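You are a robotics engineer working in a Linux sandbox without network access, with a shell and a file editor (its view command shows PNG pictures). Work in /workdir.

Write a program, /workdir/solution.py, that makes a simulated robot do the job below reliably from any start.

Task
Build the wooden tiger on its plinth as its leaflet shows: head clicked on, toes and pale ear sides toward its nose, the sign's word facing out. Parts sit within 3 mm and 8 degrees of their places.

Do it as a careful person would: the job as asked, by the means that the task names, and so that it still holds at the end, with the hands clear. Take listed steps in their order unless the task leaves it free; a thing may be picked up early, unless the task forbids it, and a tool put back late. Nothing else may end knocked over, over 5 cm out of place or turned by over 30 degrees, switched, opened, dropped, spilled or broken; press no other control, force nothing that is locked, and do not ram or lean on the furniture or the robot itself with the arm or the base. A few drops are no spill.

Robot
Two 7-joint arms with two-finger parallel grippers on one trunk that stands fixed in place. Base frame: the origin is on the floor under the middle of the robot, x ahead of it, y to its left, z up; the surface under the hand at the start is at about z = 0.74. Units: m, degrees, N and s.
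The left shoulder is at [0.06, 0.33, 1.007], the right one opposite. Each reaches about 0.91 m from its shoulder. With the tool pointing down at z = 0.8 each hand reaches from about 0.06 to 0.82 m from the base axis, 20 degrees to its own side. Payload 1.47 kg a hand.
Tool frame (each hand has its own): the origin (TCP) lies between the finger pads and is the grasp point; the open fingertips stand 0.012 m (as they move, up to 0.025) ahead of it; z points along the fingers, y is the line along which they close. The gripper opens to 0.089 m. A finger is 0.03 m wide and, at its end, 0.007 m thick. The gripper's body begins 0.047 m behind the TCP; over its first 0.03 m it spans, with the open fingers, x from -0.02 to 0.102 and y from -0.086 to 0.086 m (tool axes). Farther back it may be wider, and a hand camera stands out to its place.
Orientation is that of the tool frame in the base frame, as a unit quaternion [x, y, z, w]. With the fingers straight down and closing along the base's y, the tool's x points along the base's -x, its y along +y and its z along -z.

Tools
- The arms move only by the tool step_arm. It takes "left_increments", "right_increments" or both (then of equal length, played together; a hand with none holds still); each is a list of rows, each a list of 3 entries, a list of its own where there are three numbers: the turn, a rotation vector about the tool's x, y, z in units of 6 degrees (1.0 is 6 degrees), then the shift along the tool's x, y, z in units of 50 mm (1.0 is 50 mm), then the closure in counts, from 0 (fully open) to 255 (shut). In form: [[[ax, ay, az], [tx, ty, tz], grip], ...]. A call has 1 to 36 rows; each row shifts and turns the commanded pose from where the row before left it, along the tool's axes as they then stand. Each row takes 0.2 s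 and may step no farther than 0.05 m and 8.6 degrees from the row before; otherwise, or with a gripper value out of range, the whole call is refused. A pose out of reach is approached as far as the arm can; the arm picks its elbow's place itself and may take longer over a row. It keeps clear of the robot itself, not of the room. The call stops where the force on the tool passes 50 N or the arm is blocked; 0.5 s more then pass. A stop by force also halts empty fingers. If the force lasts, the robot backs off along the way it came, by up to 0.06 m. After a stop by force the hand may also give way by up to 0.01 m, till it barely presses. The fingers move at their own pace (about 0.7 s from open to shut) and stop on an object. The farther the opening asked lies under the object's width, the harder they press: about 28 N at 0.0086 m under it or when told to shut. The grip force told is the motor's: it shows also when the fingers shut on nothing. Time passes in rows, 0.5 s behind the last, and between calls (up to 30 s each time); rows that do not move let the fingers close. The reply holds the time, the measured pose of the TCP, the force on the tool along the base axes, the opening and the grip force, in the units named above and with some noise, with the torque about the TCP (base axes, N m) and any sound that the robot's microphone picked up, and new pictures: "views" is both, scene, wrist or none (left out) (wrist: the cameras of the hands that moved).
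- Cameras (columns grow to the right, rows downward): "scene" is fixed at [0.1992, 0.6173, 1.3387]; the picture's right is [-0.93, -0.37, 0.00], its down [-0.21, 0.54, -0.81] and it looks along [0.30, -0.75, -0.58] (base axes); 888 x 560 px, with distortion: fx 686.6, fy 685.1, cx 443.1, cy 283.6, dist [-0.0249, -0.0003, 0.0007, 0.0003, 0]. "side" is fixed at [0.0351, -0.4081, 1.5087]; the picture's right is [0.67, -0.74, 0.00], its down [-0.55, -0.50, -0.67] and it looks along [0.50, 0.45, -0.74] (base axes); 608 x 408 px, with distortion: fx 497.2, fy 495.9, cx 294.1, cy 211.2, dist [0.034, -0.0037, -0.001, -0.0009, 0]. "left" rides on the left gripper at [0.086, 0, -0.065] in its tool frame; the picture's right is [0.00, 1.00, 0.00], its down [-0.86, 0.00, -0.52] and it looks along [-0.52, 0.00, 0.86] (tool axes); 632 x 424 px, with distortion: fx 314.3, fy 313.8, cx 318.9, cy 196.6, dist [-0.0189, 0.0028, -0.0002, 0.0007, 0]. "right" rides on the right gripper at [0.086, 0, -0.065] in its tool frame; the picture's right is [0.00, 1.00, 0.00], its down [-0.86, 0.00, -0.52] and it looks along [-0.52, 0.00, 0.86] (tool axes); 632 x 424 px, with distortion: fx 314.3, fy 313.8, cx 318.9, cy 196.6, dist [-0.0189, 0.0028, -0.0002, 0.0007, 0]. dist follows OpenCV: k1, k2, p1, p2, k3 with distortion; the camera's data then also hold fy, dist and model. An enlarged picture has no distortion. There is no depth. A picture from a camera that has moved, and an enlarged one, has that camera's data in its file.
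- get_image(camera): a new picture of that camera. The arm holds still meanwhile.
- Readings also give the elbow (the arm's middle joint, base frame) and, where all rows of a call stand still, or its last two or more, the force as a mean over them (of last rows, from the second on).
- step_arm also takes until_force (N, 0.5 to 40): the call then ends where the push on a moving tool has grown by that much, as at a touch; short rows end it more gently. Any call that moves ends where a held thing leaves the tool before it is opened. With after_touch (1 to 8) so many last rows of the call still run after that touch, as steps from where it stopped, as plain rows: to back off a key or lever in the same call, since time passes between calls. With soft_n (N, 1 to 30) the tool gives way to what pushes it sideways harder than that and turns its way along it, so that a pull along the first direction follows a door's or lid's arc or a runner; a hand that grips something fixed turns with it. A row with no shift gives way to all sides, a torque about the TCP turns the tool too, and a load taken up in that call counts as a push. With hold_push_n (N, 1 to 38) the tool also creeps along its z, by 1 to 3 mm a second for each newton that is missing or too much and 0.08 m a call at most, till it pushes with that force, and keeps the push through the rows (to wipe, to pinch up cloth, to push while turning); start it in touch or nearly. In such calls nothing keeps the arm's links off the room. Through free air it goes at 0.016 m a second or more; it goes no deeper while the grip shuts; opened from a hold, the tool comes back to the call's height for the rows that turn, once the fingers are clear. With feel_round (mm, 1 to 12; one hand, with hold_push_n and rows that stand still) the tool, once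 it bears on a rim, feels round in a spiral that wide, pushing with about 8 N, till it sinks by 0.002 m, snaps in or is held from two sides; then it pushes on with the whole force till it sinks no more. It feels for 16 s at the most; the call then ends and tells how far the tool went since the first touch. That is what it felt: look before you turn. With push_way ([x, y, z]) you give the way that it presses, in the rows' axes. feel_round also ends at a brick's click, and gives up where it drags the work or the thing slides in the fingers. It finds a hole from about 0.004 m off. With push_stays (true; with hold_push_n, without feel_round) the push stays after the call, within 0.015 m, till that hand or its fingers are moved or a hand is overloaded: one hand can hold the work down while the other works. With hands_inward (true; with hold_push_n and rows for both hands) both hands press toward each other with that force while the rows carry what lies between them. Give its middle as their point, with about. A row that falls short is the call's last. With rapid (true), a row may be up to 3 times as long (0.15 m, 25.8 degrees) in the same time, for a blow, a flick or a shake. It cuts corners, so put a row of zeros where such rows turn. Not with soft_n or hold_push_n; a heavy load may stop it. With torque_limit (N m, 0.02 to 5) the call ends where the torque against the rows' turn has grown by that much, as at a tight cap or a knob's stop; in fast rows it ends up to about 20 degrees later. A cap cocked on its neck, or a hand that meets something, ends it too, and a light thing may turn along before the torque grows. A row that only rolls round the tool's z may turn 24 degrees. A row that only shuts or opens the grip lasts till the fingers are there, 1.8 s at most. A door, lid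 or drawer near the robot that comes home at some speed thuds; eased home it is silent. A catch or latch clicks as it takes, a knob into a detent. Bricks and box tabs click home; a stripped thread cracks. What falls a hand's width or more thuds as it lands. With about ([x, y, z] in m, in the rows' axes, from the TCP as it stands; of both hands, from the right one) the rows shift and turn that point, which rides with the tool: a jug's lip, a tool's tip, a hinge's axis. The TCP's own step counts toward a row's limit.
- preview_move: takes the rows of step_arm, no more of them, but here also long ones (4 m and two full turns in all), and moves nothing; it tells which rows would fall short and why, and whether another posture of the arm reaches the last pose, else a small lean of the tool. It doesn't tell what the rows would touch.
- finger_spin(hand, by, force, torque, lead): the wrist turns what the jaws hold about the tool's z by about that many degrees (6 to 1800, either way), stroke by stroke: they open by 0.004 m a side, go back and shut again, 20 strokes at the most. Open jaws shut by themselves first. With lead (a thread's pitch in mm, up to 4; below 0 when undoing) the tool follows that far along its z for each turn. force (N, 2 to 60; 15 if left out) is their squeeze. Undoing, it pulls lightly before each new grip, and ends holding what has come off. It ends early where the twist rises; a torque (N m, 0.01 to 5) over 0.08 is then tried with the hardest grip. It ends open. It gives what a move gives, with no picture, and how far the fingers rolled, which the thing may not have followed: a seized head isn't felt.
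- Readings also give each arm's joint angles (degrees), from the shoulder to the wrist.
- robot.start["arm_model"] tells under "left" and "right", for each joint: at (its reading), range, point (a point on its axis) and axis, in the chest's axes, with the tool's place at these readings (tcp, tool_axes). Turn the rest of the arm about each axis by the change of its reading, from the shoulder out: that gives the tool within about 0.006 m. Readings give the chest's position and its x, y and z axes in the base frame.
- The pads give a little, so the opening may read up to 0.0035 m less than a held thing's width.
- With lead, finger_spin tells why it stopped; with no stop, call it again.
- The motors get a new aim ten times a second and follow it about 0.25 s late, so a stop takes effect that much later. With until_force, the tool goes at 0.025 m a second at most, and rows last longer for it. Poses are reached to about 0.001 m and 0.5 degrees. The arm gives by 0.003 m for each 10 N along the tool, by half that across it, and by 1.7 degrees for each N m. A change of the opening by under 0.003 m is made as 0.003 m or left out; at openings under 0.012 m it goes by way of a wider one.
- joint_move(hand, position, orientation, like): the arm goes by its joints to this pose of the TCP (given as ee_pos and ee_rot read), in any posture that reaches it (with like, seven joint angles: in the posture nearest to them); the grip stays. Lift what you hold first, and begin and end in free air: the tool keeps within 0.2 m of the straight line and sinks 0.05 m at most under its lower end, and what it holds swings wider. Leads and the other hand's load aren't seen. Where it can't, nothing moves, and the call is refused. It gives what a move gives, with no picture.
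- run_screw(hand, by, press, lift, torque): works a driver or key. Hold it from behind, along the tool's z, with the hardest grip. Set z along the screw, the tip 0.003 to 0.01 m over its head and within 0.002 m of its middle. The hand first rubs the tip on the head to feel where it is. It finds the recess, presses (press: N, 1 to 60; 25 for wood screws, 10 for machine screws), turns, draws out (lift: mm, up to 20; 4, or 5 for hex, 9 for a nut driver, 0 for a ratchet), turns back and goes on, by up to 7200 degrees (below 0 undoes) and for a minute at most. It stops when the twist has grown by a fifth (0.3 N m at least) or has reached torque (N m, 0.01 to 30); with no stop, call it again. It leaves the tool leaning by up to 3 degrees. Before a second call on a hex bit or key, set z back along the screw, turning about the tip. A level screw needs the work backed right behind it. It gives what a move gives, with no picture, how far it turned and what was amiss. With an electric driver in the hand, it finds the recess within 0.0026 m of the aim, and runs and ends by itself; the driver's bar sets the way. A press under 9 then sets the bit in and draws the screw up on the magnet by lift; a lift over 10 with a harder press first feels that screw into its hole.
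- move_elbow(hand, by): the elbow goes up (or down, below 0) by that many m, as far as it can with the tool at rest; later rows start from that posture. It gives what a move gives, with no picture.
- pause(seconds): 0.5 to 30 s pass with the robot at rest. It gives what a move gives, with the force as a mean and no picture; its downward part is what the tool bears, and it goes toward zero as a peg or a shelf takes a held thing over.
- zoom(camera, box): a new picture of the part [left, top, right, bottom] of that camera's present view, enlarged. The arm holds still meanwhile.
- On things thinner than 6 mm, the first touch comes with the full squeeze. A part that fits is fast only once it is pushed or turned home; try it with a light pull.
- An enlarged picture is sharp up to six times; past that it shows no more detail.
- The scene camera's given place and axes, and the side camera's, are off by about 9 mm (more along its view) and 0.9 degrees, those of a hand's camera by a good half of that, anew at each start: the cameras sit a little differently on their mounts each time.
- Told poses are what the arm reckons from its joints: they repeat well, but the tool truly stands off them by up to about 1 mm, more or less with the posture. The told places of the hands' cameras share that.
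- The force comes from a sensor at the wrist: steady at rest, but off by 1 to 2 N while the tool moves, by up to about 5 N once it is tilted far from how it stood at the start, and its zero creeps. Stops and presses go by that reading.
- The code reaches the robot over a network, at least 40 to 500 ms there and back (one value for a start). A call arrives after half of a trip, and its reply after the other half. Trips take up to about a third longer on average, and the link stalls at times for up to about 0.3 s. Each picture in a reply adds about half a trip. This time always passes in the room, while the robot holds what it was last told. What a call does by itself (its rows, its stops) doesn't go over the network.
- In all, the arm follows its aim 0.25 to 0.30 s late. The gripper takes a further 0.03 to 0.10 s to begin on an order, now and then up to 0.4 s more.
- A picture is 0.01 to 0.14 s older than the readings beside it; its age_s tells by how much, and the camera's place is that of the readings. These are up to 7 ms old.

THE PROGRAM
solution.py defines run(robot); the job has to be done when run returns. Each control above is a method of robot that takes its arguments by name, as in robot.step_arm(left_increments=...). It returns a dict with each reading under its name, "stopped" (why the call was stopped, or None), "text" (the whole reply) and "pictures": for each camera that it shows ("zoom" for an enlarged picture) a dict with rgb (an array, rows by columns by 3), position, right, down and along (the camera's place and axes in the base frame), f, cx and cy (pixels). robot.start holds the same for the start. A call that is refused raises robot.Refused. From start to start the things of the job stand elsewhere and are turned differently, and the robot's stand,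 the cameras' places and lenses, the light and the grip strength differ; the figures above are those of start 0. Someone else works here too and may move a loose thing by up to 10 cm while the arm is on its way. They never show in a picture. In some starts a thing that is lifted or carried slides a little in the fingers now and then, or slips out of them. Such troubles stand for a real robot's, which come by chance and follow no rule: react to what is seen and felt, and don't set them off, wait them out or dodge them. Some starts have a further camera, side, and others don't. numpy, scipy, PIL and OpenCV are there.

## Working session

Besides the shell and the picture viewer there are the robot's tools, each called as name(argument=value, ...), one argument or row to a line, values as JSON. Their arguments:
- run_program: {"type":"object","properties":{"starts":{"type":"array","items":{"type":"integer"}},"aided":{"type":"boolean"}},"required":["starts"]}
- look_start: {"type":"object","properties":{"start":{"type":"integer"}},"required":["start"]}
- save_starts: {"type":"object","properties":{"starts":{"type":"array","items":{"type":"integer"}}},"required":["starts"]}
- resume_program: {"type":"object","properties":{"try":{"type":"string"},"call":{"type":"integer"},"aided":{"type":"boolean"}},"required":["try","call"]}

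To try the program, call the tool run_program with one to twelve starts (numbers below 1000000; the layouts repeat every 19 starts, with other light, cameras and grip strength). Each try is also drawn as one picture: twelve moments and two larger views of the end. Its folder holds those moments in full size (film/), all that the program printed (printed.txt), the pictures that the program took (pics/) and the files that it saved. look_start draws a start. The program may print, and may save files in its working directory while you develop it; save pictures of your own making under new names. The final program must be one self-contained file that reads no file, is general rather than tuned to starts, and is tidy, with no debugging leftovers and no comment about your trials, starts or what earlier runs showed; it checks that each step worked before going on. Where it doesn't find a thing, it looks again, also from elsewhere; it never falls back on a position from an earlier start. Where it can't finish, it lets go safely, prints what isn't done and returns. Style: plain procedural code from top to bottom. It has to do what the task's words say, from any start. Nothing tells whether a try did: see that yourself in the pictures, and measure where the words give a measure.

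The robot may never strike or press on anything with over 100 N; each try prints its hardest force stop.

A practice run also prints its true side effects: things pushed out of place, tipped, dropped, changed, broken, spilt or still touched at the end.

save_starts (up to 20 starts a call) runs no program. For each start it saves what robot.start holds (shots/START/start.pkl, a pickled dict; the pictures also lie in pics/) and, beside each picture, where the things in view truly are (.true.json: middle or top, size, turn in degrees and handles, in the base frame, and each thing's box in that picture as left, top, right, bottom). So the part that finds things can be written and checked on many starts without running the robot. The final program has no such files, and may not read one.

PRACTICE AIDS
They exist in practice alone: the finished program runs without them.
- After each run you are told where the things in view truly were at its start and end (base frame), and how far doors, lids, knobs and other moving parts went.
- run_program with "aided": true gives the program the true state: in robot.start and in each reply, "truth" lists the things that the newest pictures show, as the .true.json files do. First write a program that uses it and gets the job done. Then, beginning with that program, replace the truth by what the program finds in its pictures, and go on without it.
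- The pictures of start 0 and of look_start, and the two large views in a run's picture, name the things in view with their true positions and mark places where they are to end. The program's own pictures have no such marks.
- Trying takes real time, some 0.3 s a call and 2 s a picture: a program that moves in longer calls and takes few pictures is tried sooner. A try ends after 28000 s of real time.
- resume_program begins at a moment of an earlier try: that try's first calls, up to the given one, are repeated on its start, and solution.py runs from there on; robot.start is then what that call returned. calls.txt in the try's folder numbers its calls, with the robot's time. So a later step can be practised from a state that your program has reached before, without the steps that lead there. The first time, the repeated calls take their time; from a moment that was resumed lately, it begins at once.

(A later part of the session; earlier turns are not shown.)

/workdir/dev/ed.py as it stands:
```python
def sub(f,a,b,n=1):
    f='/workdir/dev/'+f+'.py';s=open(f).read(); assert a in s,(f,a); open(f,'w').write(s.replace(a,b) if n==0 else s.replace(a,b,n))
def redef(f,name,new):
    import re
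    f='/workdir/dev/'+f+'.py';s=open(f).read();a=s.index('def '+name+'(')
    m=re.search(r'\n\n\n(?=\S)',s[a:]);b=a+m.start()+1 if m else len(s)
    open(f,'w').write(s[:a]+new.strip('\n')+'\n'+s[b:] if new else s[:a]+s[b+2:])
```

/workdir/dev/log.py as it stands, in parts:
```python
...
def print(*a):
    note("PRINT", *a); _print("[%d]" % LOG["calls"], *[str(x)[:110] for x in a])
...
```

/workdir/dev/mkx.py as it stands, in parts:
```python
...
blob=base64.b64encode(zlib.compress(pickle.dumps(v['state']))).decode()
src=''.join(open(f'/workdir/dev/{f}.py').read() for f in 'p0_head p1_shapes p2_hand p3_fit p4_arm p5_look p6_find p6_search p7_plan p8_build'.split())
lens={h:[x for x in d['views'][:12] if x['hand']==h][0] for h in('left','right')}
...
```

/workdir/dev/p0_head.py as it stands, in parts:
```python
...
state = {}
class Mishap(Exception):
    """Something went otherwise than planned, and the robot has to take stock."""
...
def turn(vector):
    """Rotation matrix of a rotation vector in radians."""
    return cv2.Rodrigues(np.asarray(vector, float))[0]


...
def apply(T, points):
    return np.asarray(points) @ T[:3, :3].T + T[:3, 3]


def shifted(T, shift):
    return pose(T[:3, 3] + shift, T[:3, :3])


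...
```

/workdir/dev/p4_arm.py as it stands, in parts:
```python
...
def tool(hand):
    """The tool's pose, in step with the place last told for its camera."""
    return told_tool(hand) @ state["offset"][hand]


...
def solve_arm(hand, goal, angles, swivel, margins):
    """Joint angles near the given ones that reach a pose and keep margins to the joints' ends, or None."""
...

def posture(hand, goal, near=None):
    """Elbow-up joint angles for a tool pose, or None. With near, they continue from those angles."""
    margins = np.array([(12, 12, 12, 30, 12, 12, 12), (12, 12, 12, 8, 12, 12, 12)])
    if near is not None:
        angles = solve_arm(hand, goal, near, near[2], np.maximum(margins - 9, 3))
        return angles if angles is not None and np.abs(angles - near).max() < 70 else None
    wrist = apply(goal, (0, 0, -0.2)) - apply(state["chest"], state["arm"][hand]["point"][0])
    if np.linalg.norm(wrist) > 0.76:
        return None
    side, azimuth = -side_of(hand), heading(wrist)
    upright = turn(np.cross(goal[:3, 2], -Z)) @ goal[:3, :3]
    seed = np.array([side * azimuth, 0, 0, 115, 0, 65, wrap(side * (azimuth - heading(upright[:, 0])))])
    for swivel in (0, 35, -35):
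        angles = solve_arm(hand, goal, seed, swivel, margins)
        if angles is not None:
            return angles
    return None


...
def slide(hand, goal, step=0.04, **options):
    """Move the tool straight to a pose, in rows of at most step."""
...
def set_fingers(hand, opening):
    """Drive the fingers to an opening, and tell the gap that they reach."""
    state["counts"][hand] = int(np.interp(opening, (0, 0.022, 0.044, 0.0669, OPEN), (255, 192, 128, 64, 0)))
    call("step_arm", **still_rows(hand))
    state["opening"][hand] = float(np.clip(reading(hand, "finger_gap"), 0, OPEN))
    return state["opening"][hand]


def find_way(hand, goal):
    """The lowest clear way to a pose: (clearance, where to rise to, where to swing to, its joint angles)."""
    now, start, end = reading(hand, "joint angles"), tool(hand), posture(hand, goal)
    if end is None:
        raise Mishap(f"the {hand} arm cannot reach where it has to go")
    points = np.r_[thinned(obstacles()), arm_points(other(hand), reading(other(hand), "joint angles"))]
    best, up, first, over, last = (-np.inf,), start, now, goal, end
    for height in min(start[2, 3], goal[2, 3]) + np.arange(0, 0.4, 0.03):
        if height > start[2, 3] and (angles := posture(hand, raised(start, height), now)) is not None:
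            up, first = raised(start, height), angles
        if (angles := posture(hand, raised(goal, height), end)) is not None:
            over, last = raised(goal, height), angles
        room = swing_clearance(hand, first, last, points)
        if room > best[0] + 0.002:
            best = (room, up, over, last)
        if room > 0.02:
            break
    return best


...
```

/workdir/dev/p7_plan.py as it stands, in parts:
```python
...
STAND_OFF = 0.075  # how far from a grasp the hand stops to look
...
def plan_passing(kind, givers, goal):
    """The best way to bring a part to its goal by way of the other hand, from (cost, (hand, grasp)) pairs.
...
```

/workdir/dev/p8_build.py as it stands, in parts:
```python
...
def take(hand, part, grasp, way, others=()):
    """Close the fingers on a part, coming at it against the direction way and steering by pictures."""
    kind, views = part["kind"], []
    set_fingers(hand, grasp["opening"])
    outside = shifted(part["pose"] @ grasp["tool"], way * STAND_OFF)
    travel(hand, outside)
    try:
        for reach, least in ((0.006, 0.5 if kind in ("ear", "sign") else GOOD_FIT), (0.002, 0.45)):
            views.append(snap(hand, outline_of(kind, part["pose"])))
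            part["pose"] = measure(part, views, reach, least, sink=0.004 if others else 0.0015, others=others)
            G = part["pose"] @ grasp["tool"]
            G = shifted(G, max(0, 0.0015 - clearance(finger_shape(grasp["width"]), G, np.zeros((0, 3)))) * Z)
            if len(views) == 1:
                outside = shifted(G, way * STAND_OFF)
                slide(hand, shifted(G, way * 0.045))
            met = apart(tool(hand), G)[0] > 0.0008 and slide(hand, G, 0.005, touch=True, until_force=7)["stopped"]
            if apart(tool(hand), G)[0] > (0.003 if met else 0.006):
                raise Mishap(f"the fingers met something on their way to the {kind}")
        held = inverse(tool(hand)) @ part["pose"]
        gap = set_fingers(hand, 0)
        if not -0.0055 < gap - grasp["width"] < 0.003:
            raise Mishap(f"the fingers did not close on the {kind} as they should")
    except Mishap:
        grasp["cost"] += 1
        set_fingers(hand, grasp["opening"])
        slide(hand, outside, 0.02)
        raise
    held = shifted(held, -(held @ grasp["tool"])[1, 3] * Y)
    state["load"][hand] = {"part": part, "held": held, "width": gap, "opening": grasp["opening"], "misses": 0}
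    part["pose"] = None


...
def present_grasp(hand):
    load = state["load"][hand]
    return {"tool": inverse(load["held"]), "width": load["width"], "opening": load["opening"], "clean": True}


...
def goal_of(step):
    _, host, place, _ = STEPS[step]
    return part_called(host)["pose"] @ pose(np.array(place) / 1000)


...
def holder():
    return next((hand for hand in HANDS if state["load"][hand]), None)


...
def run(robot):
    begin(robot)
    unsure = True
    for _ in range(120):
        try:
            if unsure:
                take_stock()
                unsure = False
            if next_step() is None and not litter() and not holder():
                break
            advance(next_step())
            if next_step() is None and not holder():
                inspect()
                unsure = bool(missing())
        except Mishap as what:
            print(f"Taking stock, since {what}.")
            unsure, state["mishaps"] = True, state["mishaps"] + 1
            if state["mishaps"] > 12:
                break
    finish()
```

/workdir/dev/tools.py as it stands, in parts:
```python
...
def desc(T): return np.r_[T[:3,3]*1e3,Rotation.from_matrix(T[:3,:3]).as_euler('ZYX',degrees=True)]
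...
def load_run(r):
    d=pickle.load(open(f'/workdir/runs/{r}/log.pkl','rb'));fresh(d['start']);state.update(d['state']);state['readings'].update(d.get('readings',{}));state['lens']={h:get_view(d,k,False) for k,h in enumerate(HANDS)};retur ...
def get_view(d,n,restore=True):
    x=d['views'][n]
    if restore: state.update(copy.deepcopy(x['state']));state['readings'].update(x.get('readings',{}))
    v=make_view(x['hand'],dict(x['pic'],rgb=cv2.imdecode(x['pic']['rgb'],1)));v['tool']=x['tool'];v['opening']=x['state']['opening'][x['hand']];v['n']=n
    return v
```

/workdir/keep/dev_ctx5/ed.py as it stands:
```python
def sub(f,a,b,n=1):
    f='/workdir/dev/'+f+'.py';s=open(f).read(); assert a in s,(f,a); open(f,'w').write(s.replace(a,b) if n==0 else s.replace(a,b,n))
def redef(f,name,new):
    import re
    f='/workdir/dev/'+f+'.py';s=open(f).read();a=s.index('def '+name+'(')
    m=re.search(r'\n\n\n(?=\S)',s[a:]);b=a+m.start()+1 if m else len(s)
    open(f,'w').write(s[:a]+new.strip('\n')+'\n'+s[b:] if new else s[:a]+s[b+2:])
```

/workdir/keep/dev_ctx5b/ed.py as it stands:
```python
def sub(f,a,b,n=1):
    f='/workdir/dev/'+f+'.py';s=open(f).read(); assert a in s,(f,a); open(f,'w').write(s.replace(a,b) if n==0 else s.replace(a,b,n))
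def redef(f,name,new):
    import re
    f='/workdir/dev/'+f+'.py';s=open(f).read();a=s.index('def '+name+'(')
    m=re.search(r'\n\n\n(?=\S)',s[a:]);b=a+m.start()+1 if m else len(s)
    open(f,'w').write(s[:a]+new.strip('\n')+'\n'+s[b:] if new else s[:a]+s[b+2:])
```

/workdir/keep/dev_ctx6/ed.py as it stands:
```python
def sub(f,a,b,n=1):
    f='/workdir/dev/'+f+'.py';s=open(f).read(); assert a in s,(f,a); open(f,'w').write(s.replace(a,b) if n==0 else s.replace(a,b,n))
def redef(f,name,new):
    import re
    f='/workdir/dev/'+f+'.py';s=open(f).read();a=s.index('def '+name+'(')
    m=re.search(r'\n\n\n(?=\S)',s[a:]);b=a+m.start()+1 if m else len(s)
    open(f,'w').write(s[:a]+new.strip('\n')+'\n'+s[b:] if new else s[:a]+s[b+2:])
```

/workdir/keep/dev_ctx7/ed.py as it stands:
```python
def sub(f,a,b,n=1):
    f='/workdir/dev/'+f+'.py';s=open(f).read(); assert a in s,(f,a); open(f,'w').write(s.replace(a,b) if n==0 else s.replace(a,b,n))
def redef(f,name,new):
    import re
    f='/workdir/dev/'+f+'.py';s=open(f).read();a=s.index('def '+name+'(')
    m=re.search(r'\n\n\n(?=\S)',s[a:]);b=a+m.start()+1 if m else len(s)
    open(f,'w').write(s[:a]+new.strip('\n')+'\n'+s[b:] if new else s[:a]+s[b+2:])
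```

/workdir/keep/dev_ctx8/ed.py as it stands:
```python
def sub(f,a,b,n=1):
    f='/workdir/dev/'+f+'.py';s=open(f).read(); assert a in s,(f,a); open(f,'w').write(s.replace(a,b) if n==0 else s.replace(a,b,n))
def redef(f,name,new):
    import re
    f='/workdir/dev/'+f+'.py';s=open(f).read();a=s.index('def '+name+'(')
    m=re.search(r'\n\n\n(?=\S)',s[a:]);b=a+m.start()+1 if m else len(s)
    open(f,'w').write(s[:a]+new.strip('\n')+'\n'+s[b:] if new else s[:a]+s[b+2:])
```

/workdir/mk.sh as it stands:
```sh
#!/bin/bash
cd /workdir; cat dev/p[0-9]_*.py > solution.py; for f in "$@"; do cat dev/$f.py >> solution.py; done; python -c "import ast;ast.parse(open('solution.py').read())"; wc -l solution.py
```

```bash
cd /workdir; export OMP_NUM_THREADS=1 OPENBLAS_NUM_THREADS=1; sed -n '/^def strain/,/^def station/p' dev/p7_plan.py; sed -n '/^def cheapest/,/^def refit/p' dev/p5_look.py dev/p7_plan.py | head -80; cat > /tmp/w6.py <<'EOF'
exec(open('/workdir/dev/env.py').read())
d=load_run('038_start167')
ns=[n for n,v in enumerate(d['views']) if v['state']['load']['right'] and v['state']['load']['right']['part']['kind']=='tail' and 330<v['call']<336]
for n in ns:
    v=get_view(d,n);L=state['load']['right'];held=d['views'][n+1]['state']['load']['right']['held']
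    _,_,_,grasp,T=plan_passing('tail',[(0,('right',present_grasp('right')))],goal_of(9))
    print(n,d['views'][n]['call'],desc(T),desc(tool('right')@held))
    for U in (T,tool('right')@L['held'],tool('right')@held):
        G=U@grasp['tool']
        for back in (0,STAND_OFF): print(back,posture('left',shifted(G,-back*G[:3,2])))
print(state['arm']['left']['range'].T)
EOF
python /tmp/w6.py
```

```text
def strain(hand, G, way, points, spare=0.03):
    """Cost of the arm's posture at a tool pose; infinite unless it can back off from there with reach to spare."""
    angles = posture(hand, G)
    if angles is None or posture(hand, shifted(G, way * (STAND_OFF + spare)), angles) is None:
        return np.inf
    room = arm_clearance(hand, angles, points)
    cramped = max(0, angles[3] - 155) / 20 + max(0, 70 - angles[3]) / 30 + max(0, abs(angles[6]) - 150) / 20
    return np.inf if room < 0.005 else max(0, 1 - room / 0.04) + cramped + abs(angles[2]) / 60


def cheapest(options, further, count=1):
    """The best of some (cost, option) pairs once a further cost, which is slow to work out, is added."""
    best = []
    for cost, option in sorted(options, key=lambda pair: pair[0]):
        if len(best) == count and cost >= best[-1][0]:
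            break
        cost += further(option)
        if cost < np.inf:
            best = sorted(best + [(cost, option)], key=lambda pair: pair[0])[:count]
    return best


def lifted_out(kind, T):
    """A pose, raised out of the table or a base where a picture's error has put it a little way in."""
    depths = [-distance_to(SHAPES[part["kind"]], apply(inverse(part["pose"]) @ T, SKINS[kind])).min()
              for part in located() if part["kind"] in BASES]
    sunk = [depth for depth in depths if depth < 0.003] + [state["table"] - outline_of(kind, T)[:, 2].min()]
    return shifted(T, max(0, *sunk) * Z)


def station(kind, T, without=None, spare=0.03):
def cheapest(options, further, count=1):
    """The best of some (cost, option) pairs once a further cost, which is slow to work out, is added."""
    best = []
    for cost, option in sorted(options, key=lambda pair: pair[0]):
        if len(best) == count and cost >= best[-1][0]:
            break
        cost += further(option)
        if cost < np.inf:
            best = sorted(best + [(cost, option)], key=lambda pair: pair[0])[:count]
    return best


def lifted_out(kind, T):
    """A pose, raised out of the table or a base where a picture's error has put it a little way in."""
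    depths = [-distance_to(SHAPES[part["kind"]], apply(inverse(part["pose"]) @ T, SKINS[kind])).min()
              for part in located() if part["kind"] in BASES]
    sunk = [depth for depth in depths if depth < 0.003] + [state["table"] - outline_of(kind, T)[:, 2].min()]
    return shifted(T, max(0, *sunk) * Z)


def station(kind, T, without=None, spare=0.03):
    """A function that gives the cost of a hand's grasp on a part that rests at T."""
    points, T = obstacles(without), lifted_out(kind, T)
    near = points[np.linalg.norm(points - middle_of(kind, T), axis=1) < 0.3]
    far, known = thinned(points, 0.02), {}

    def cost(hand, grasp):
        if id(grasp) not in known:
            known[id(grasp)] = crowding(kind, grasp, T, Z, near)
        return known[id(grasp)] + (known[id(grasp)] < np.inf and strain(hand, T @ grasp["tool"], Z, far, spare))
    return cost


def upright_grasps(kind, T, hands):
    """(cost, (hand, grasp)) pairs for the grasps that come from above on a part at T."""
    return [(grasp["cost"] + (angle / 25) ** 1.5 + 0.1 * (T[1, 3] * side_of(hand) < 0), (hand, grasp))
            for grasp in grasps(kind) if (angle := slant(grasp, T)) < 48 for hand in hands]


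def varied_grasps(kind, T, hand, cost):
    """The few best (cost, (hand, grasp)) pairs for each place at which a part at T can be pinched."""
    options = upright_grasps(kind, T, [hand])
    groups = [[pair for pair in options if pair[1][1]["pinch"] == pinch] for pinch in range(len(PINCHES[kind]))]
    count = max(8, 70 // len(groups))
    return [pair for group in groups for pair in cheapest(group, lambda option: cost(*option), count)]


def passing_cost(kind, given, taken):
    """Cost of two hands holding a part at once, of the one coming and of the other going."""
    aloft, cost = pose(2 * Z), 0.0
    for moving, staying in ((taken, given), (given, taken)):
        if "skin" not in staying:
            staying["skin"] = apply(aloft @ staying["tool"], skin(finger_shape(staying["width"]) + PALM, 0.004))
        cost += crowding(kind, moving, aloft, -moving["tool"][:3, 2], staying["skin"])
        if cost == np.inf:
            break
    return cost


def meeting(kind, giver, given, taken):
    """The best (cost, pose) at which a part can pass from one hand to the other, or None."""
    first, second = given["tool"][:3], taken["tool"][:3]
    across = unit(first[:, 2] - second[:, 2])
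    along = first[:, 2] + second[:, 2] - 0.1 * (first[:, 0] + second[:, 0])
    along = unit(along - across * (along @ across) + 1e-6 * np.cross(across, first[:, 1] + first[:, 0]))
    inward = -side_of(giver) * Y
    level = np.c_[-Z, inward, np.cross(-Z, inward)] @ np.c_[along, across, np.cross(along, across)].T
    points, options = thinned(obstacles(), 0.012), []
    for x, y, z, yaw, tilt in grid((0.36, 0.46), (-0.12, 0, 0.12), (0.1, 0.17, 0.27), (-25, 0, 25), (-70, -35, 0, 30)):
        R = about(Z, yaw) @ about(Y, tilt) @ level
        T = pose((x, y, state["table"] + z) - R @ bounds(kind).mean(0), R)
        options.append((abs(y) * 2 + z * 3 + abs(yaw) / 80 + abs(tilt) / 100, T))

    def further(T):
        cost, balls = 0.0, []
        for hand, grasp in ((giver, given), (other(giver), taken)):
            G = T @ grasp["tool"]
            solids = PALM + finger_shape(grasp["opening"])
            if min(clearance(solids, shifted(G, -back * G[:3, 2]), points) for back in (0, STAND_OFF)) < 0.035:
                return np.inf
91 334 [ 366.48  -30.45  806.52 -171.53  -13.16   45.86] [ 366.08  -29.46  806.41 -171.36  -13.51   46.05]
0 [ 33.31  -4.7   -1.73 149.52  80.1   41.27 158.63]
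0.075 None
0 [ 33.21  -4.74  -1.73 149.61  80.09  41.38 158.56]
0.075 None
0 [ 32.99  -4.72  -1.74 149.67  80.25  41.64 158.56]
0.075 None
[[-175. -116. -175.   -3. -175.  -95. -175.]
 [ 175.  118.  175.  181.  175.  178.  175.]]
```

```bash
cd /workdir/dev; export OMP_NUM_THREADS=1 OPENBLAS_NUM_THREADS=1; PYTHONPATH=. python - <<'EOF'
from ed import *
sub('p4_arm','''def posture(hand, goal, near=None):
    """Elbow-up joint angles for a tool pose, or None. With near, they continue from those angles."""
    margins = np.array([(12, 12, 12, 30, 12, 12, 12), (12, 12, 12, 8, 12, 12, 12)])
    if near is not None:
        angles = solve_arm(hand, goal, near, near[2], np.maximum(margins - 9, 3))
        return angles if angles is not None and np.abs(angles - near).max() < 70 else None
    wrist = apply(goal, (0, 0, -0.2)) - apply(state["chest"], state["arm"][hand]["point"][0])
    if np.linalg.norm(wrist) > 0.76:
        return None
''','''def posture(hand, goal, near=None, barely=False):
    """Elbow-up joint angles for a tool pose, or None.

    With near, they continue from those angles. With near or barely, they may come close to the joints' ends.
    """
    margins = np.array([(12, 12, 12, 30, 12, 12, 12), (12, 12, 12, 8, 12, 12, 12)])
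    if barely or near is not None:
        margins = np.maximum(margins - 9, 3)
    if near is not None:
        angles = solve_arm(hand, goal, near, near[2], margins)
        return angles if angles is not None and np.abs(angles - near).max() < 70 else None
    wrist = apply(goal, (0, 0, -0.2)) - apply(state["chest"], state["arm"][hand]["point"][0])
    if np.linalg.norm(wrist) > 0.76 and not barely:
        return None
''')
sub('p4_arm','''    if end is None:
        raise Mishap(f"the {hand} arm cannot''','''    if end is None and (end := posture(hand, goal, barely=True)) is None:
        raise Mishap(f"the {hand} arm cannot''')
sub('p8_build','''    """Close the fingers on a part, coming at it against the direction way and steering by pictures."""
    kind, views = part["kind"], []
''','''    """Close the fingers on a part, coming at it against the direction way and steering by pictures.

    A grasp that fails keeps a higher cost, so that others get their turn.
    """
    kind, views = part["kind"], []
    grasp["cost"] += 1
''')
sub('p8_build','''    except Mishap:
        grasp["cost"] += 1
        set_fingers(hand, grasp["opening"])
        slide(hand, outside, 0.02)
        raise
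''','''    except Mishap:
        set_fingers(hand, grasp["opening"])
        slide(hand, outside, 0.02)
        raise
    grasp["cost"] -= 1
''')
sub('p8_build','''            unsure, state["mishaps"] = True, state["mishaps"] + 1
''','''            unsure, state["mishaps"] = True, state["mishaps"] + 1
            if holder():
                state["load"][holder()]["misses"] += 1
''')
EOF
cd ..; sed -i 's/print(back,posture(.left.,shifted(G,-back\*G\[:3,2\])))/print(back,posture("left",shifted(G,-back*G[:3,2]),barely=True))/' /tmp/w6.py; python /tmp/w6.py | tail -3; grep -v -E "confirm" runs/038_start169/log.txt | sed -n '/MOUNTED 6/,/MOUNTED 8/p' | cut -c1-170; grep -v -E "confirm" runs/038_start168/log.txt | sed -n '/MOUNTED 4/,/take .* head/p' | cut -c1-170 | head -12
```

```text
0.075 [ 20.76 -16.9   -1.03 152.75  65.02  51.25 167.6 ]
[[-175. -116. -175.   -3. -175.  -95. -175.]
 [ 175.  118.  175.  181.  175.  178.  175.]]
[278 494s] MOUNTED 6 head (0.3 0.2 -0.3)(-0.0 0.0 0.3)
[278 494s]   plan ear 0.2 cpu 0
[278 494s]   plan ear 0.2 cpu 0
[279 499s] take right ear (0 0 44) slant 1 cost 0.2
[284 505s]   measure ear [75] (-2.3 -0.1 0.6)(0.2 -0.0 -0.2) 0.93 236 
[287 509s]   measure ear [75, 76] (0.4 0.2 0.8)(-0.3 -0.1 0.7) 0.83 258 
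[289 512s]   gap 8.0 of 7.8
[291 516s]     r {} rel (-77.8 -162.8 -99.3) F (-0.5 -0.6 -0.3) (0.09 -0.08 0.01) gap 0.0  (right hand): the held thing left the tool; the commanded pose is now the measu
[291 516s] PRINT Taking stock, since the ear slipped out of the fingers.
[324 588s] identify ear [91] 5 (626 -132 762) yaw 96 0.19 150 rival ear 0.13 229 rejected
[328 604s] search (464 -96 754) r 35 [92, 93] True ['ear 0.82', 'ear 0.90'] [('ear', '(462 -95 756)', '(-0.00 -0.00 1.00)')]
[328 604s]   plan ear 0.2 cpu 0
[328 604s]   plan ear 0.3 cpu 0
[328 604s] take right ear (0 0 39) slant 0 cost 0.0
[331 625s]   measure ear [94] (0.5 -0.0 0.8)(0.4 -0.5 1.2) 0.96 282 
[334 629s]   measure ear [94, 95] (0.1 -0.3 0.2)(-0.8 -0.3 0.3) 0.96 312 
[336 632s]   gap 8.0 of 7.8
[338 637s]   low way (0 8 18 20 27 44 64 78 96 120 144 165 177) off (-0.4 -1.0 -0.0)(0.0 0.0 0.0)
[342 640s]   in hand [96] (-2.1 0.1 2.7)(-0.7 0.6 -0.2) 0.92 x2
[343 640s]   measure head [97] (-1.4 -0.2 1.4)(-0.4 -0.1 -0.1) 0.98 658 
[347 645s]   in hand [98] (1.2 -0.1 -1.7)(-0.1 0.7 -0.4) 0.92 x2
[348 645s]   measure head [99, 97] (-0.0 -0.1 0.1)(-0.2 -0.0 0.0) 0.99 657 
[348 645s] push ear home (526.5 104.2 953.1)
[353 656s]     r {'until_f': 4} rel (-0.3 0.1 -0.7) F (-0.6 -0.3 -0.1) (0.05 -0.08 0.01) gap 0.008 TOUCH 
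[353 656s]   pushed ear (-0.3 0.1 -0.7)(0.3 -0.1 0.0)
[356 659s]   measure ear [100] (1.5 0.5 3.0)(-0.4 -0.0 -0.1) 0.97 241 
[356 659s] PRINT Taking stock, since the ear does not sit in its place.
[393 740s]   plan ear 0.7 cpu 0
[394 744s] take right ear (0 0 47) slant 3 cost 0.4
[398 751s]   measure ear [116] (-1.8 -1.7 -0.2)(-1.2 -0.1 -0.8) 0.69 223 x20
[401 757s]   measure ear [116, 117] (2.2 0.1 4.0)(-1.2 -0.2 0.3) 0.85 264 
[403 759s]   gap 8.0 of 7.8
[405 767s]   low way (0 -0 -0 -0 -0 -0 -5 -5 -5 -5 3 3 3 8 27 49 69 89 112 135 156 173 187) off (0.0 -0.2 -0.1)(-0.0 0.1 0.0)
[409 770s]   in hand [118] (-0.7 -0.2 0.8)(-0.8 0.0 0.7) 0.91 x2
[410 770s]   measure head [119] (-0.5 1.6 -1.1)(-0.1 0.1 0.2) 0.99 554 
[413 773s]   in hand [120] (0.5 -0.1 -0.9)(-0.2 0.4 0.4) 0.92 x2
[414 773s]   measure head [121, 119] (-0.0 0.1 0.2)(-0.1 0.1 0.1) 0.98 552 
[414 773s] push ear home (494.4 103.6 960.0)
[416 781s]     r {'until_f': 4} rel (0.4 0.2 -0.0) F (-0.6 -0.3 0.5) (0.01 -0.08 0.00) gap 0.008 TOUCH 
[416 781s]   pushed ear (0.4 0.2 -0.0)(0.2 -0.0 0.1)
[419 784s]   measure ear [122] (0.5 0.3 1.3)(0.6 -0.1 1.1) 0.96 237 
[419 784s] MOUNTED 8 ear (-0.3 0.5 1.3)(0.1 0.6 1.1)
[194 347s] MOUNTED 4 body (0.4 -0.6 0.8)(0.3 -0.1 0.2)
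[194 347s]   plan ruff 0.8 cpu 1
[194 347s] take left ruff (-0 0 26) slant 0 cost 0.4
[197 353s]   measure ruff [59] (-1.4 -1.7 1.0)(-0.3 0.2 -0.3) 0.94 629 
[200 357s]   measure ruff [59, 60] (-0.1 -0.1 0.2)(-0.2 0.1 -0.4) 0.00 695 x20
[202 362s] PRINT Taking stock, since the ruff is not where it was.
[242 449s] search (551 -8 754) r 52 [78, 79] True ['ruff 0.87', 'ruff 0.91'] [('ruff', '(553 -6 747)', '(0.00 -0.00 1.00)')]
[242 449s]   plan ruff 2.0 cpu 2
[244 483s] take left ruff (0 8 26) slant 0 cost 0.9
[249 491s]   measure ruff [80] (-1.3 -1.6 2.0)(-0.1 -0.0 0.1) 0.95 631 
[252 495s]   measure ruff [80, 81] (-0.1 -0.1 0.4)(-0.4 0.3 0.9) 0.95 699 
[254 498s]   gap 45.5 of 48.8
```

```bash
cd /workdir; ./mk.sh log
```

```text
2401 solution.py
```

run_program(
  starts=[167,170,171,172,173,174,175,176],
)

```text
start 167: the program ran to its end; ended at 844 s after 443 calls; force stops 0; side effects: none; picture: runs/039_start167/film.png
truly, at the start (base frame, m): tiger plinth middle [0.531, 0.064, 0.751], turned -40.0 degrees; front leg middle [0.362, 0.098, 0.774], turned 17.0 degrees; front leg middle [0.407, 0.324, 0.774], turned 77.0 degrees; hind leg middle [0.414, 0.232, 0.774], turned 153.0 degrees; hind leg middle [0.489, 0.33, 0.774], turned 28.0 degrees; tiger body middle [0.617, 0.28, 0.779], turned -111.0 degrees; neck ruff middle [0.459, -0.144, 0.747], turned -37.0 degrees; tiger ear middle [0.638, -0.096, 0.763], turned -95.0 degrees; tiger ear middle [0.633, -0.145, 0.763], turned -95.0 degrees; tiger tail middle [0.495, -0.239, 0.747], turned 16.0 degrees; name sign middle [0.58, -0.146, 0.761], turned -95.0 degrees; tiger head middle [0.372, -0.19, 0.763], turned 82.0 degrees; leaf sprig middle [0.425, -0.34, 0.795], turned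 -90.0 degrees; leaf sprig middle [0.485, -0.34, 0.795], turned -90.0 degrees; short rose stem middle [0.545, -0.34, 0.812], turned -90.0 degrees; long rose stem middle [0.605, -0.338, 0.832], turned -90.0 degrees
truly, at the end (base frame, m): tiger plinth middle [0.531, 0.064, 0.751], turned -40.0 degrees; front leg middle [0.509, 0.125, 0.788], turned -40.0 degrees; front leg middle [0.487, 0.098, 0.788], turned -40.0 degrees; hind leg middle [0.561, 0.036, 0.788], turned -40.0 degrees; hind leg middle [0.583, 0.063, 0.788], turned -40.0 degrees; tiger body middle [0.54, 0.076, 0.851], turned -40.0 degrees; neck ruff middle [0.503, 0.107, 0.871], turned -167.0 degrees; tiger ear middle [0.516, 0.117, 0.931], turned -40.0 degrees; tiger ear middle [0.497, 0.093, 0.931], turned -40.0 degrees; tiger tail middle [0.591, 0.033, 0.896], turned -40.0 degrees; name sign middle [0.505, 0.033, 0.771], turned -39.0 degrees; tiger head middle [0.498, 0.112, 0.902], turned -39.0 degrees; leaf sprig middle [0.425, -0.34, 0.795], turned -90.0 degrees; leaf sprig middle [0.485, -0.4, 0.795], turned -90.0 degrees; moss block middle [0.385, -0.59, 0.758], turned -90.0 degrees; leaf sprig middle [0.485, -0.34, 0.795], turned -90.0 degrees
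[442] The tiger is built.
built 11 calls 442 cpu 164 MB 357

start 170: the program ran to its end; ended at 1177 s after 599 calls; force stops 0; side effects: none; picture: runs/039_start170/film.png
truly, at the start (base frame, m): tiger plinth middle [0.363, 0.079, 0.751], turned -58.0 degrees; front leg middle [0.505, 0.035, 0.774], turned 37.0 degrees; front leg middle [0.548, 0.341, 0.774], turned 142.0 degrees; hind leg middle [0.506, 0.179, 0.774], turned 125.0 degrees; hind leg middle [0.508, 0.242, 0.774], turned 158.0 degrees; tiger body middle [0.582, 0.091, 0.779], turned 101.0 degrees; neck ruff middle [0.383, -0.168, 0.747], turned 146.0 degrees; tiger ear middle [0.552, -0.136, 0.763], turned -103.0 degrees; tiger ear middle [0.541, -0.185, 0.763], turned -103.0 degrees; tiger tail middle [0.54, -0.042, 0.748], turned 89.0 degrees; name sign middle [0.488, -0.178, 0.761], turned -103.0 degrees; tiger head middle [0.37, -0.261, 0.763], turned 99.0 degrees; long rose stem middle [0.555, -0.338, 0.832], turned -90.0 degrees; long rose stem middle [0.556, -0.398, 0.832], turned -90.0 degrees; short rose stem middle [0.495, -0.34, 0.812], turned -90.0 degrees; parts stand middle [0.515, -0.185, 0.748], turned -103.0 degrees
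truly, at the end (base frame, m): tiger plinth middle [0.363, 0.079, 0.751], turned -58.0 degrees; front leg middle [0.332, 0.125, 0.788], turned -58.0 degrees; front leg middle [0.361, 0.144, 0.788], turned -58.0 degrees; hind leg middle [0.413, 0.062, 0.788], turned -58.0 degrees; hind leg middle [0.383, 0.043, 0.788], turned -57.0 degrees; tiger body middle [0.376, 0.088, 0.851], turned -57.0 degrees; neck ruff middle [0.35, 0.129, 0.871], turned 78.0 degrees; tiger ear middle [0.365, 0.134, 0.931], turned -57.0 degrees; tiger ear middle [0.339, 0.117, 0.931], turned -56.0 degrees; tiger tail middle [0.411, 0.034, 0.896], turned -57.0 degrees; name sign middle [0.33, 0.057, 0.771], turned -57.0 degrees; tiger head middle [0.346, 0.134, 0.902], turned -57.0 degrees; leaf sprig middle [0.375, -0.34, 0.795], turned -90.0 degrees; leaf sprig middle [0.435, -0.4, 0.795], turned -90.0 degrees; moss block middle [0.335, -0.59, 0.758], turned -90.0 degrees; leaf sprig middle [0.435, -0.34, 0.795], turned -90.0 degrees
[149] Taking stock, since the hind leg slipped out of the fingers.
[304] Taking stock, since the head is not where it was.
[599] The tiger is built.
built 11 calls 599 cpu 298 MB 368

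start 171: the program ran to its end; ended at 890 s after 497 calls; force stops 0; side effects: none; picture: runs/039_start171/film.png
truly, at the start (base frame, m): tiger plinth middle [0.551, 0.07, 0.751], turned -178.0 degrees; front leg middle [0.665, -0.043, 0.774], turned -51.0 degrees; front leg middle [0.397, 0.057, 0.774], turned 2.0 degrees; hind leg middle [0.596, 0.196, 0.774], turned -33.0 degrees; hind leg middle [0.525, 0.191, 0.774], turned -106.0 degrees; tiger body middle [0.413, 0.214, 0.779], turned -14.0 degrees; neck ruff middle [0.578, -0.079, 0.747], turned -157.0 degrees; tiger ear middle [0.599, -0.173, 0.763], turned -75.0 degrees; tiger ear middle [0.612, -0.221, 0.763], turned -75.0 degrees; tiger tail middle [0.42, -0.274, 0.748], turned -44.0 degrees; name sign middle [0.562, -0.24, 0.761], turned -75.0 degrees; tiger head middle [0.442, -0.109, 0.763], turned 151.0 degrees; leaf sprig middle [0.425, -0.39, 0.795], turned -90.0 degrees; leaf sprig middle [0.485, -0.39, 0.795], turned -90.0 degrees; short rose stem middle [0.545, -0.39, 0.812], turned -90.0 degrees; long rose stem middle [0.606, -0.388, 0.832], turned -90.0 degrees
truly, at the end (base frame, m): tiger plinth middle [0.551, 0.069, 0.751], turned -178.0 degrees; front leg middle [0.608, 0.073, 0.788], turned -178.0 degrees; front leg middle [0.609, 0.039, 0.788], turned -178.0 degrees; hind leg middle [0.512, 0.035, 0.788], turned -178.0 degrees; hind leg middle [0.511, 0.07, 0.788], turned -177.0 degrees; tiger body middle [0.554, 0.054, 0.851], turned -178.0 degrees; neck ruff middle [0.601, 0.056, 0.871], turned -110.0 degrees; tiger ear middle [0.597, 0.071, 0.931], turned -178.0 degrees; tiger ear middle [0.598, 0.041, 0.931], turned -178.0 degrees; tiger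 tail middle [0.49, 0.051, 0.896], turned -177.0 degrees; name sign middle [0.55, 0.109, 0.771], turned -177.0 degrees; tiger head middle [0.609, 0.056, 0.902], turned -178.0 degrees; leaf sprig middle [0.425, -0.39, 0.795], turned -90.0 degrees; leaf sprig middle [0.485, -0.45, 0.795], turned -90.0 degrees; leaf sprig middle [0.485, -0.39, 0.795], turned -90.0 degrees; moss block middle [0.385, -0.64, 0.758], turned -90.0 degrees
truly, parts that move: light switch rocker turns from -7 (shut) to 7 (open) degrees: 7 at the start, 7 to 7 on the way, 7 at the end
[127] Taking stock, since the hind leg slipped out of the fingers.
[497] The tiger is built.
built 11 calls 497 cpu 251 MB 366

start 172: the program ran to its end; ended at 987 s after 514 calls; force stops 0; side effects: none; picture: runs/039_start172/film.png
truly, at the start (base frame, m): tiger plinth middle [0.408, 0.161, 0.751], turned -91.0 degrees; front leg middle [0.544, 0.433, 0.774], turned -105.0 degrees; front leg middle [0.303, 0.246, 0.774], turned -134.0 degrees; hind leg middle [0.524, 0.156, 0.774], turned -159.0 degrees; hind leg middle [0.309, 0.347, 0.774], turned -139.0 degrees; tiger body middle [0.443, 0.358, 0.779], turned -126.0 degrees; neck ruff middle [0.545, 0.051, 0.747], turned 14.0 degrees; tiger ear middle [0.452, -0.02, 0.763], turned -87.0 degrees; tiger ear middle [0.455, -0.07, 0.763], turned -87.0 degrees; tiger tail middle [0.334, -0.117, 0.747], turned 174.0 degrees; name sign middle [0.403, -0.078, 0.761], turned -87.0 degrees; tiger head middle [0.255, 0.01, 0.763], turned 16.0 degrees; long rose stem middle [0.505, -0.239, 0.832], turned -90.0 degrees; short rose stem middle [0.445, -0.24, 0.812], turned -90.0 degrees; leaf sprig middle [0.385, -0.24, 0.795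], turned -90.0 degrees; long rose stem middle [0.506, -0.299, 0.832], turned -90.0 degrees
truly, at the end (base frame, m): tiger plinth middle [0.408, 0.161, 0.751], turned -91.0 degrees; front leg middle [0.442, 0.216, 0.788], turned -91.0 degrees; front leg middle [0.407, 0.218, 0.788], turned -91.0 degrees; hind leg middle [0.441, 0.119, 0.788], turned -91.0 degrees; hind leg middle [0.407, 0.12, 0.788], turned -91.0 degrees; tiger body middle [0.425, 0.161, 0.851], turned -90.0 degrees; neck ruff middle [0.426, 0.21, 0.871], turned 67.0 degrees; tiger ear middle [0.441, 0.205, 0.931], turned -90.0 degrees; tiger ear middle [0.41, 0.205, 0.931], turned -89.0 degrees; tiger tail middle [0.424, 0.096, 0.896], turned -90.0 degrees; name sign middle [0.368, 0.161, 0.771], turned -91.0 degrees; tiger head middle [0.425, 0.216, 0.902], turned -90.0 degrees; moss block middle [0.285, -0.49, 0.758], turned -90.0 degrees; leaf sprig middle [0.385, -0.3, 0.795], turned -90.0 degrees; long planter middle [0.41, -0.49, 0.771], turned -90.0 degrees; short rose stem middle [0.445, -0.3, 0.812], turned -90.0 degrees
[181] Taking stock, since the body slipped out of the fingers.
[265] Taking stock, since the ruff slipped out of the fingers.
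[514] The tiger is built.
built 11 calls 514 cpu 304 MB 369

start 173: the program ran to its end; ended at 717 s after 403 calls; force stops 0; side effects: none; picture: runs/039_start173/film.png
truly, at the start (base frame, m): tiger plinth middle [0.555, 0.077, 0.751], turned 173.0 degrees; front leg middle [0.359, 0.111, 0.774], turned -32.0 degrees; front leg middle [0.372, 0.227, 0.774], turned 92.0 degrees; hind leg middle [0.499, 0.245, 0.774], turned 177.0 degrees; hind leg middle [0.491, 0.321, 0.774], turned 53.0 degrees; tiger body middle [0.602, 0.288, 0.779], turned -117.0 degrees; neck ruff middle [0.699, -0.224, 0.747], turned -154.0 degrees; tiger ear middle [0.59, -0.1, 0.763], turned -90.0 degrees; tiger ear middle [0.59, -0.15, 0.763], turned -90.0 degrees; tiger tail middle [0.644, -0.054, 0.748], turned 129.0 degrees; name sign middle [0.537, -0.155, 0.761], turned -90.0 degrees; tiger head middle [0.445, -0.066, 0.763], turned 58.0 degrees; leaf sprig middle [0.485, -0.34, 0.795], turned -90.0 degrees; short rose stem middle [0.545, -0.34, 0.812], turned -90.0 degrees; leaf sprig middle [0.425, -0.34, 0.795], turned -90.0 degrees; long rose stem middle [0.605, -0.338, 0.832], turned -90.0 degrees
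truly, at the end (base frame, m): tiger plinth middle [0.555, 0.077, 0.751], turned 173.0 degrees; front leg middle [0.607, 0.038, 0.788], turned 173.0 degrees; front leg middle [0.611, 0.072, 0.788], turned 173.0 degrees; hind leg middle [0.511, 0.049, 0.788], turned 173.0 degrees; hind leg middle [0.515, 0.083, 0.788], turned 174.0 degrees; tiger body middle [0.554, 0.061, 0.851], turned 174.0 degrees; neck ruff middle [0.602, 0.056, 0.871], turned 41.0 degrees; tiger ear middle [0.6, 0.072, 0.931], turned 173.0 degrees; tiger ear middle [0.597, 0.04, 0.931], turned 173.0 degrees; tiger tail middle [0.49, 0.068, 0.896], turned 173.0 degrees; name sign middle [0.559, 0.117, 0.771], turned 173.0 degrees; tiger head middle [0.609, 0.054, 0.902], turned 173.0 degrees; leaf sprig middle [0.425, -0.34, 0.795], turned -90.0 degrees; leaf sprig middle [0.485, -0.4, 0.795], turned -90.0 degrees; moss block middle [0.385, -0.59, 0.758], turned -90.0 degrees; leaf sprig middle [0.485, -0.34, 0.795], turned -90.0 degrees
truly, parts that move: light switch rocker turns from -7 (shut) to 7 (open) degrees: 7 at the start, 7 to 7 on the way, 7 at the end
[403] The tiger is built.
built 11 calls 403 cpu 143 MB 359

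start 174: the program ran to its end; ended at 710 s after 419 calls; force stops 0; side effects: none; picture: runs/039_start174/film.png
truly, at the start (base frame, m): tiger plinth middle [0.389, 0.003, 0.751], turned -87.0 degrees; front leg middle [0.349, 0.153, 0.774], turned -153.0 degrees; front leg middle [0.426, 0.198, 0.774], turned 143.0 degrees; hind leg middle [0.286, 0.025, 0.774], turned -172.0 degrees; hind leg middle [0.435, 0.268, 0.774], turned 23.0 degrees; tiger body middle [0.561, 0.168, 0.779], turned 80.0 degrees; neck ruff middle [0.545, -0.063, 0.747], turned 138.0 degrees; tiger ear middle [0.516, -0.166, 0.763], turned -73.0 degrees; tiger ear middle [0.53, -0.214, 0.763], turned -73.0 degrees; tiger tail middle [0.527, 0.04, 0.747], turned -50.0 degrees; name sign middle [0.481, -0.234, 0.761], turned -73.0 degrees; tiger head middle [0.318, -0.258, 0.763], turned -73.0 degrees; long rose stem middle [0.506, -0.388, 0.832], turned -90.0 degrees; short rose stem middle [0.445, -0.39, 0.812], turned -90.0 degrees; leaf sprig middle [0.385, -0.39, 0.795], turned -90.0 degrees; parts stand middle [0.508, -0.226, 0.748], turned -73.0 degrees
truly, at the end (base frame, m): tiger plinth middle [0.389, 0.003, 0.751], turned -87.0 degrees; front leg middle [0.386, 0.06, 0.788], turned -87.0 degrees; front leg middle [0.419, 0.061, 0.788], turned -87.0 degrees; hind leg middle [0.424, -0.036, 0.788], turned -88.0 degrees; hind leg middle [0.39, -0.037, 0.788], turned -87.0 degrees; tiger body middle [0.406, 0.005, 0.851], turned -88.0 degrees; neck ruff middle [0.403, 0.053, 0.871], turned 70.0 degrees; tiger ear middle [0.389, 0.049, 0.931], turned -87.0 degrees; tiger ear middle [0.42, 0.05, 0.931], turned -86.0 degrees; tiger tail middle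 [0.409, -0.06, 0.896], turned -88.0 degrees; name sign middle [0.349, 0.001, 0.771], turned -87.0 degrees; tiger head middle [0.403, 0.06, 0.902], turned -87.0 degrees; leaf sprig middle [0.325, -0.39, 0.795], turned -90.0 degrees; leaf sprig middle [0.385, -0.45, 0.795], turned -90.0 degrees; leaf sprig middle [0.385, -0.39, 0.795], turned -90.0 degrees; short rose stem middle [0.445, -0.45, 0.812], turned -90.0 degrees
truly, parts that move: light switch rocker turns from -7 (shut) to 7 (open) degrees: 7 at the start, 7 to 7 on the way, 7 at the end
[419] The tiger is built.
built 11 calls 419 cpu 136 MB 357

start 175: the program ran to its end; ended at 783 s after 477 calls; force stops 0; side effects: none; picture: runs/039_start175/film.png
truly, at the start (base frame, m): tiger plinth middle [0.422, 0.103, 0.751], turned 92.0 degrees; front leg middle [0.345, 0.344, 0.774], turned 59.0 degrees; front leg middle [0.249, 0.344, 0.774], turned 158.0 degrees; hind leg middle [0.283, 0.265, 0.774], turned 169.0 degrees; hind leg middle [0.469, 0.28, 0.774], turned 141.0 degrees; tiger body middle [0.607, 0.292, 0.779], turned 127.0 degrees; neck ruff middle [0.272, -0.169, 0.747], turned -140.0 degrees; tiger ear middle [0.501, -0.06, 0.763], turned -88.0 degrees; tiger ear middle [0.503, -0.11, 0.763], turned -88.0 degrees; tiger tail middle [0.36, -0.053, 0.747], turned -95.0 degrees; name sign middle [0.45, -0.117, 0.761], turned -88.0 degrees; tiger head middle [0.277, 0.167, 0.763], turned -141.0 degrees; long rose stem middle [0.505, -0.338, 0.832], turned -90.0 degrees; short rose stem middle [0.445, -0.34, 0.812], turned -90.0 degrees; parts stand middle [0.478, -0.116, 0.748], turned -88.0 degrees; leaf sprig middle [0.385, -0.34, 0.795], turned -90.0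 degrees
truly, at the end (base frame, m): tiger plinth middle [0.422, 0.103, 0.751], turned 92.0 degrees; front leg middle [0.392, 0.046, 0.788], turned 92.0 degrees; front leg middle [0.427, 0.048, 0.788], turned 92.0 degrees; hind leg middle [0.423, 0.145, 0.788], turned 92.0 degrees; hind leg middle [0.388, 0.143, 0.788], turned 92.0 degrees; tiger body middle [0.408, 0.103, 0.851], turned 92.0 degrees; neck ruff middle [0.411, 0.055, 0.871], turned -7.0 degrees; tiger ear middle [0.425, 0.06, 0.931], turned 92.0 degrees; tiger ear middle [0.394, 0.058, 0.931], turned 94.0 degrees; tiger tail middle [0.405, 0.168, 0.896], turned 93.0 degrees; name sign middle [0.462, 0.105, 0.771], turned 92.0 degrees; tiger head middle [0.41, 0.048, 0.902], turned 93.0 degrees; leaf sprig middle [0.385, -0.4, 0.795], turned -90.0 degrees; leaf sprig middle [0.325, -0.34, 0.795], turned -90.0 degrees; short rose stem middle [0.445, -0.4, 0.812], turned -90.0 degrees; leaf sprig middle [0.385, -0.34, 0.795], turned -90.0 degrees
truly, parts that move: light switch rocker turns from -7 (shut) to 7 (open) degrees: 7 at the start, 7 to 7 on the way, 7 at the end
[477] The tiger is built.
built 11 calls 477 cpu 194 MB 358

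start 176: the program ran to its end; ended at 747 s after 395 calls; force stops 0; side effects: none; picture: runs/039_start176/film.png
truly, at the start (base frame, m): tiger plinth middle [0.422, 0.147, 0.751], turned -89.0 degrees; front leg middle [0.267, -0.003, 0.774], turned 178.0 degrees; front leg middle [0.293, 0.398, 0.774], turned -124.0 degrees; hind leg middle [0.389, 0.353, 0.774], turned -69.0 degrees; hind leg middle [0.293, 0.265, 0.774], turned -165.0 degrees; tiger body middle [0.494, 0.35, 0.779], turned 107.0 degrees; neck ruff middle [0.543, 0.158, 0.747], turned -2.0 degrees; tiger ear middle [0.477, -0.089, 0.763], turned -120.0 degrees; tiger ear middle [0.452, -0.133, 0.763], turned -120.0 degrees; tiger tail middle [0.546, 0.027, 0.747], turned 6.0 degrees; name sign middle [0.404, -0.111, 0.761], turned -120.0 degrees; tiger head middle [0.286, 0.165, 0.763], turned -99.0 degrees; parts stand middle [0.428, -0.125, 0.748], turned -120.0 degrees; long rose stem middle [0.505, -0.288, 0.832], turned -90.0 degrees; short rose stem middle [0.445, -0.29, 0.812], turned -90.0 degrees; leaf sprig middle [0.385, -0.29, 0.795], turned -90.0 degrees
truly, at the end (base frame, m): tiger plinth middle [0.422, 0.147, 0.751], turned -89.0 degrees; front leg middle [0.454, 0.204, 0.788], turned -89.0 degrees; front leg middle [0.42, 0.203, 0.788], turned -89.0 degrees; hind leg middle [0.421, 0.106, 0.788], turned -89.0 degrees; hind leg middle [0.455, 0.107, 0.788], turned -89.0 degrees; tiger body middle [0.438, 0.148, 0.851], turned -89.0 degrees; neck ruff middle [0.437, 0.196, 0.871], turned -3.0 degrees; tiger ear middle [0.454, 0.193, 0.931], turned -88.0 degrees; tiger ear middle [0.423, 0.193, 0.931], turned -89.0 degrees; tiger tail middle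 [0.439, 0.084, 0.896], turned -89.0 degrees; name sign middle [0.382, 0.147, 0.771], turned -89.0 degrees; tiger head middle [0.438, 0.203, 0.902], turned -89.0 degrees; leaf sprig middle [0.385, -0.35, 0.795], turned -90.0 degrees; moss block middle [0.285, -0.54, 0.758], turned -90.0 degrees; leaf sprig middle [0.325, -0.29, 0.795], turned -90.0 degrees; short rose stem middle [0.445, -0.35, 0.812], turned -90.0 degrees
[395] The tiger is built.
built 11 calls 395 cpu 188 MB 357
```

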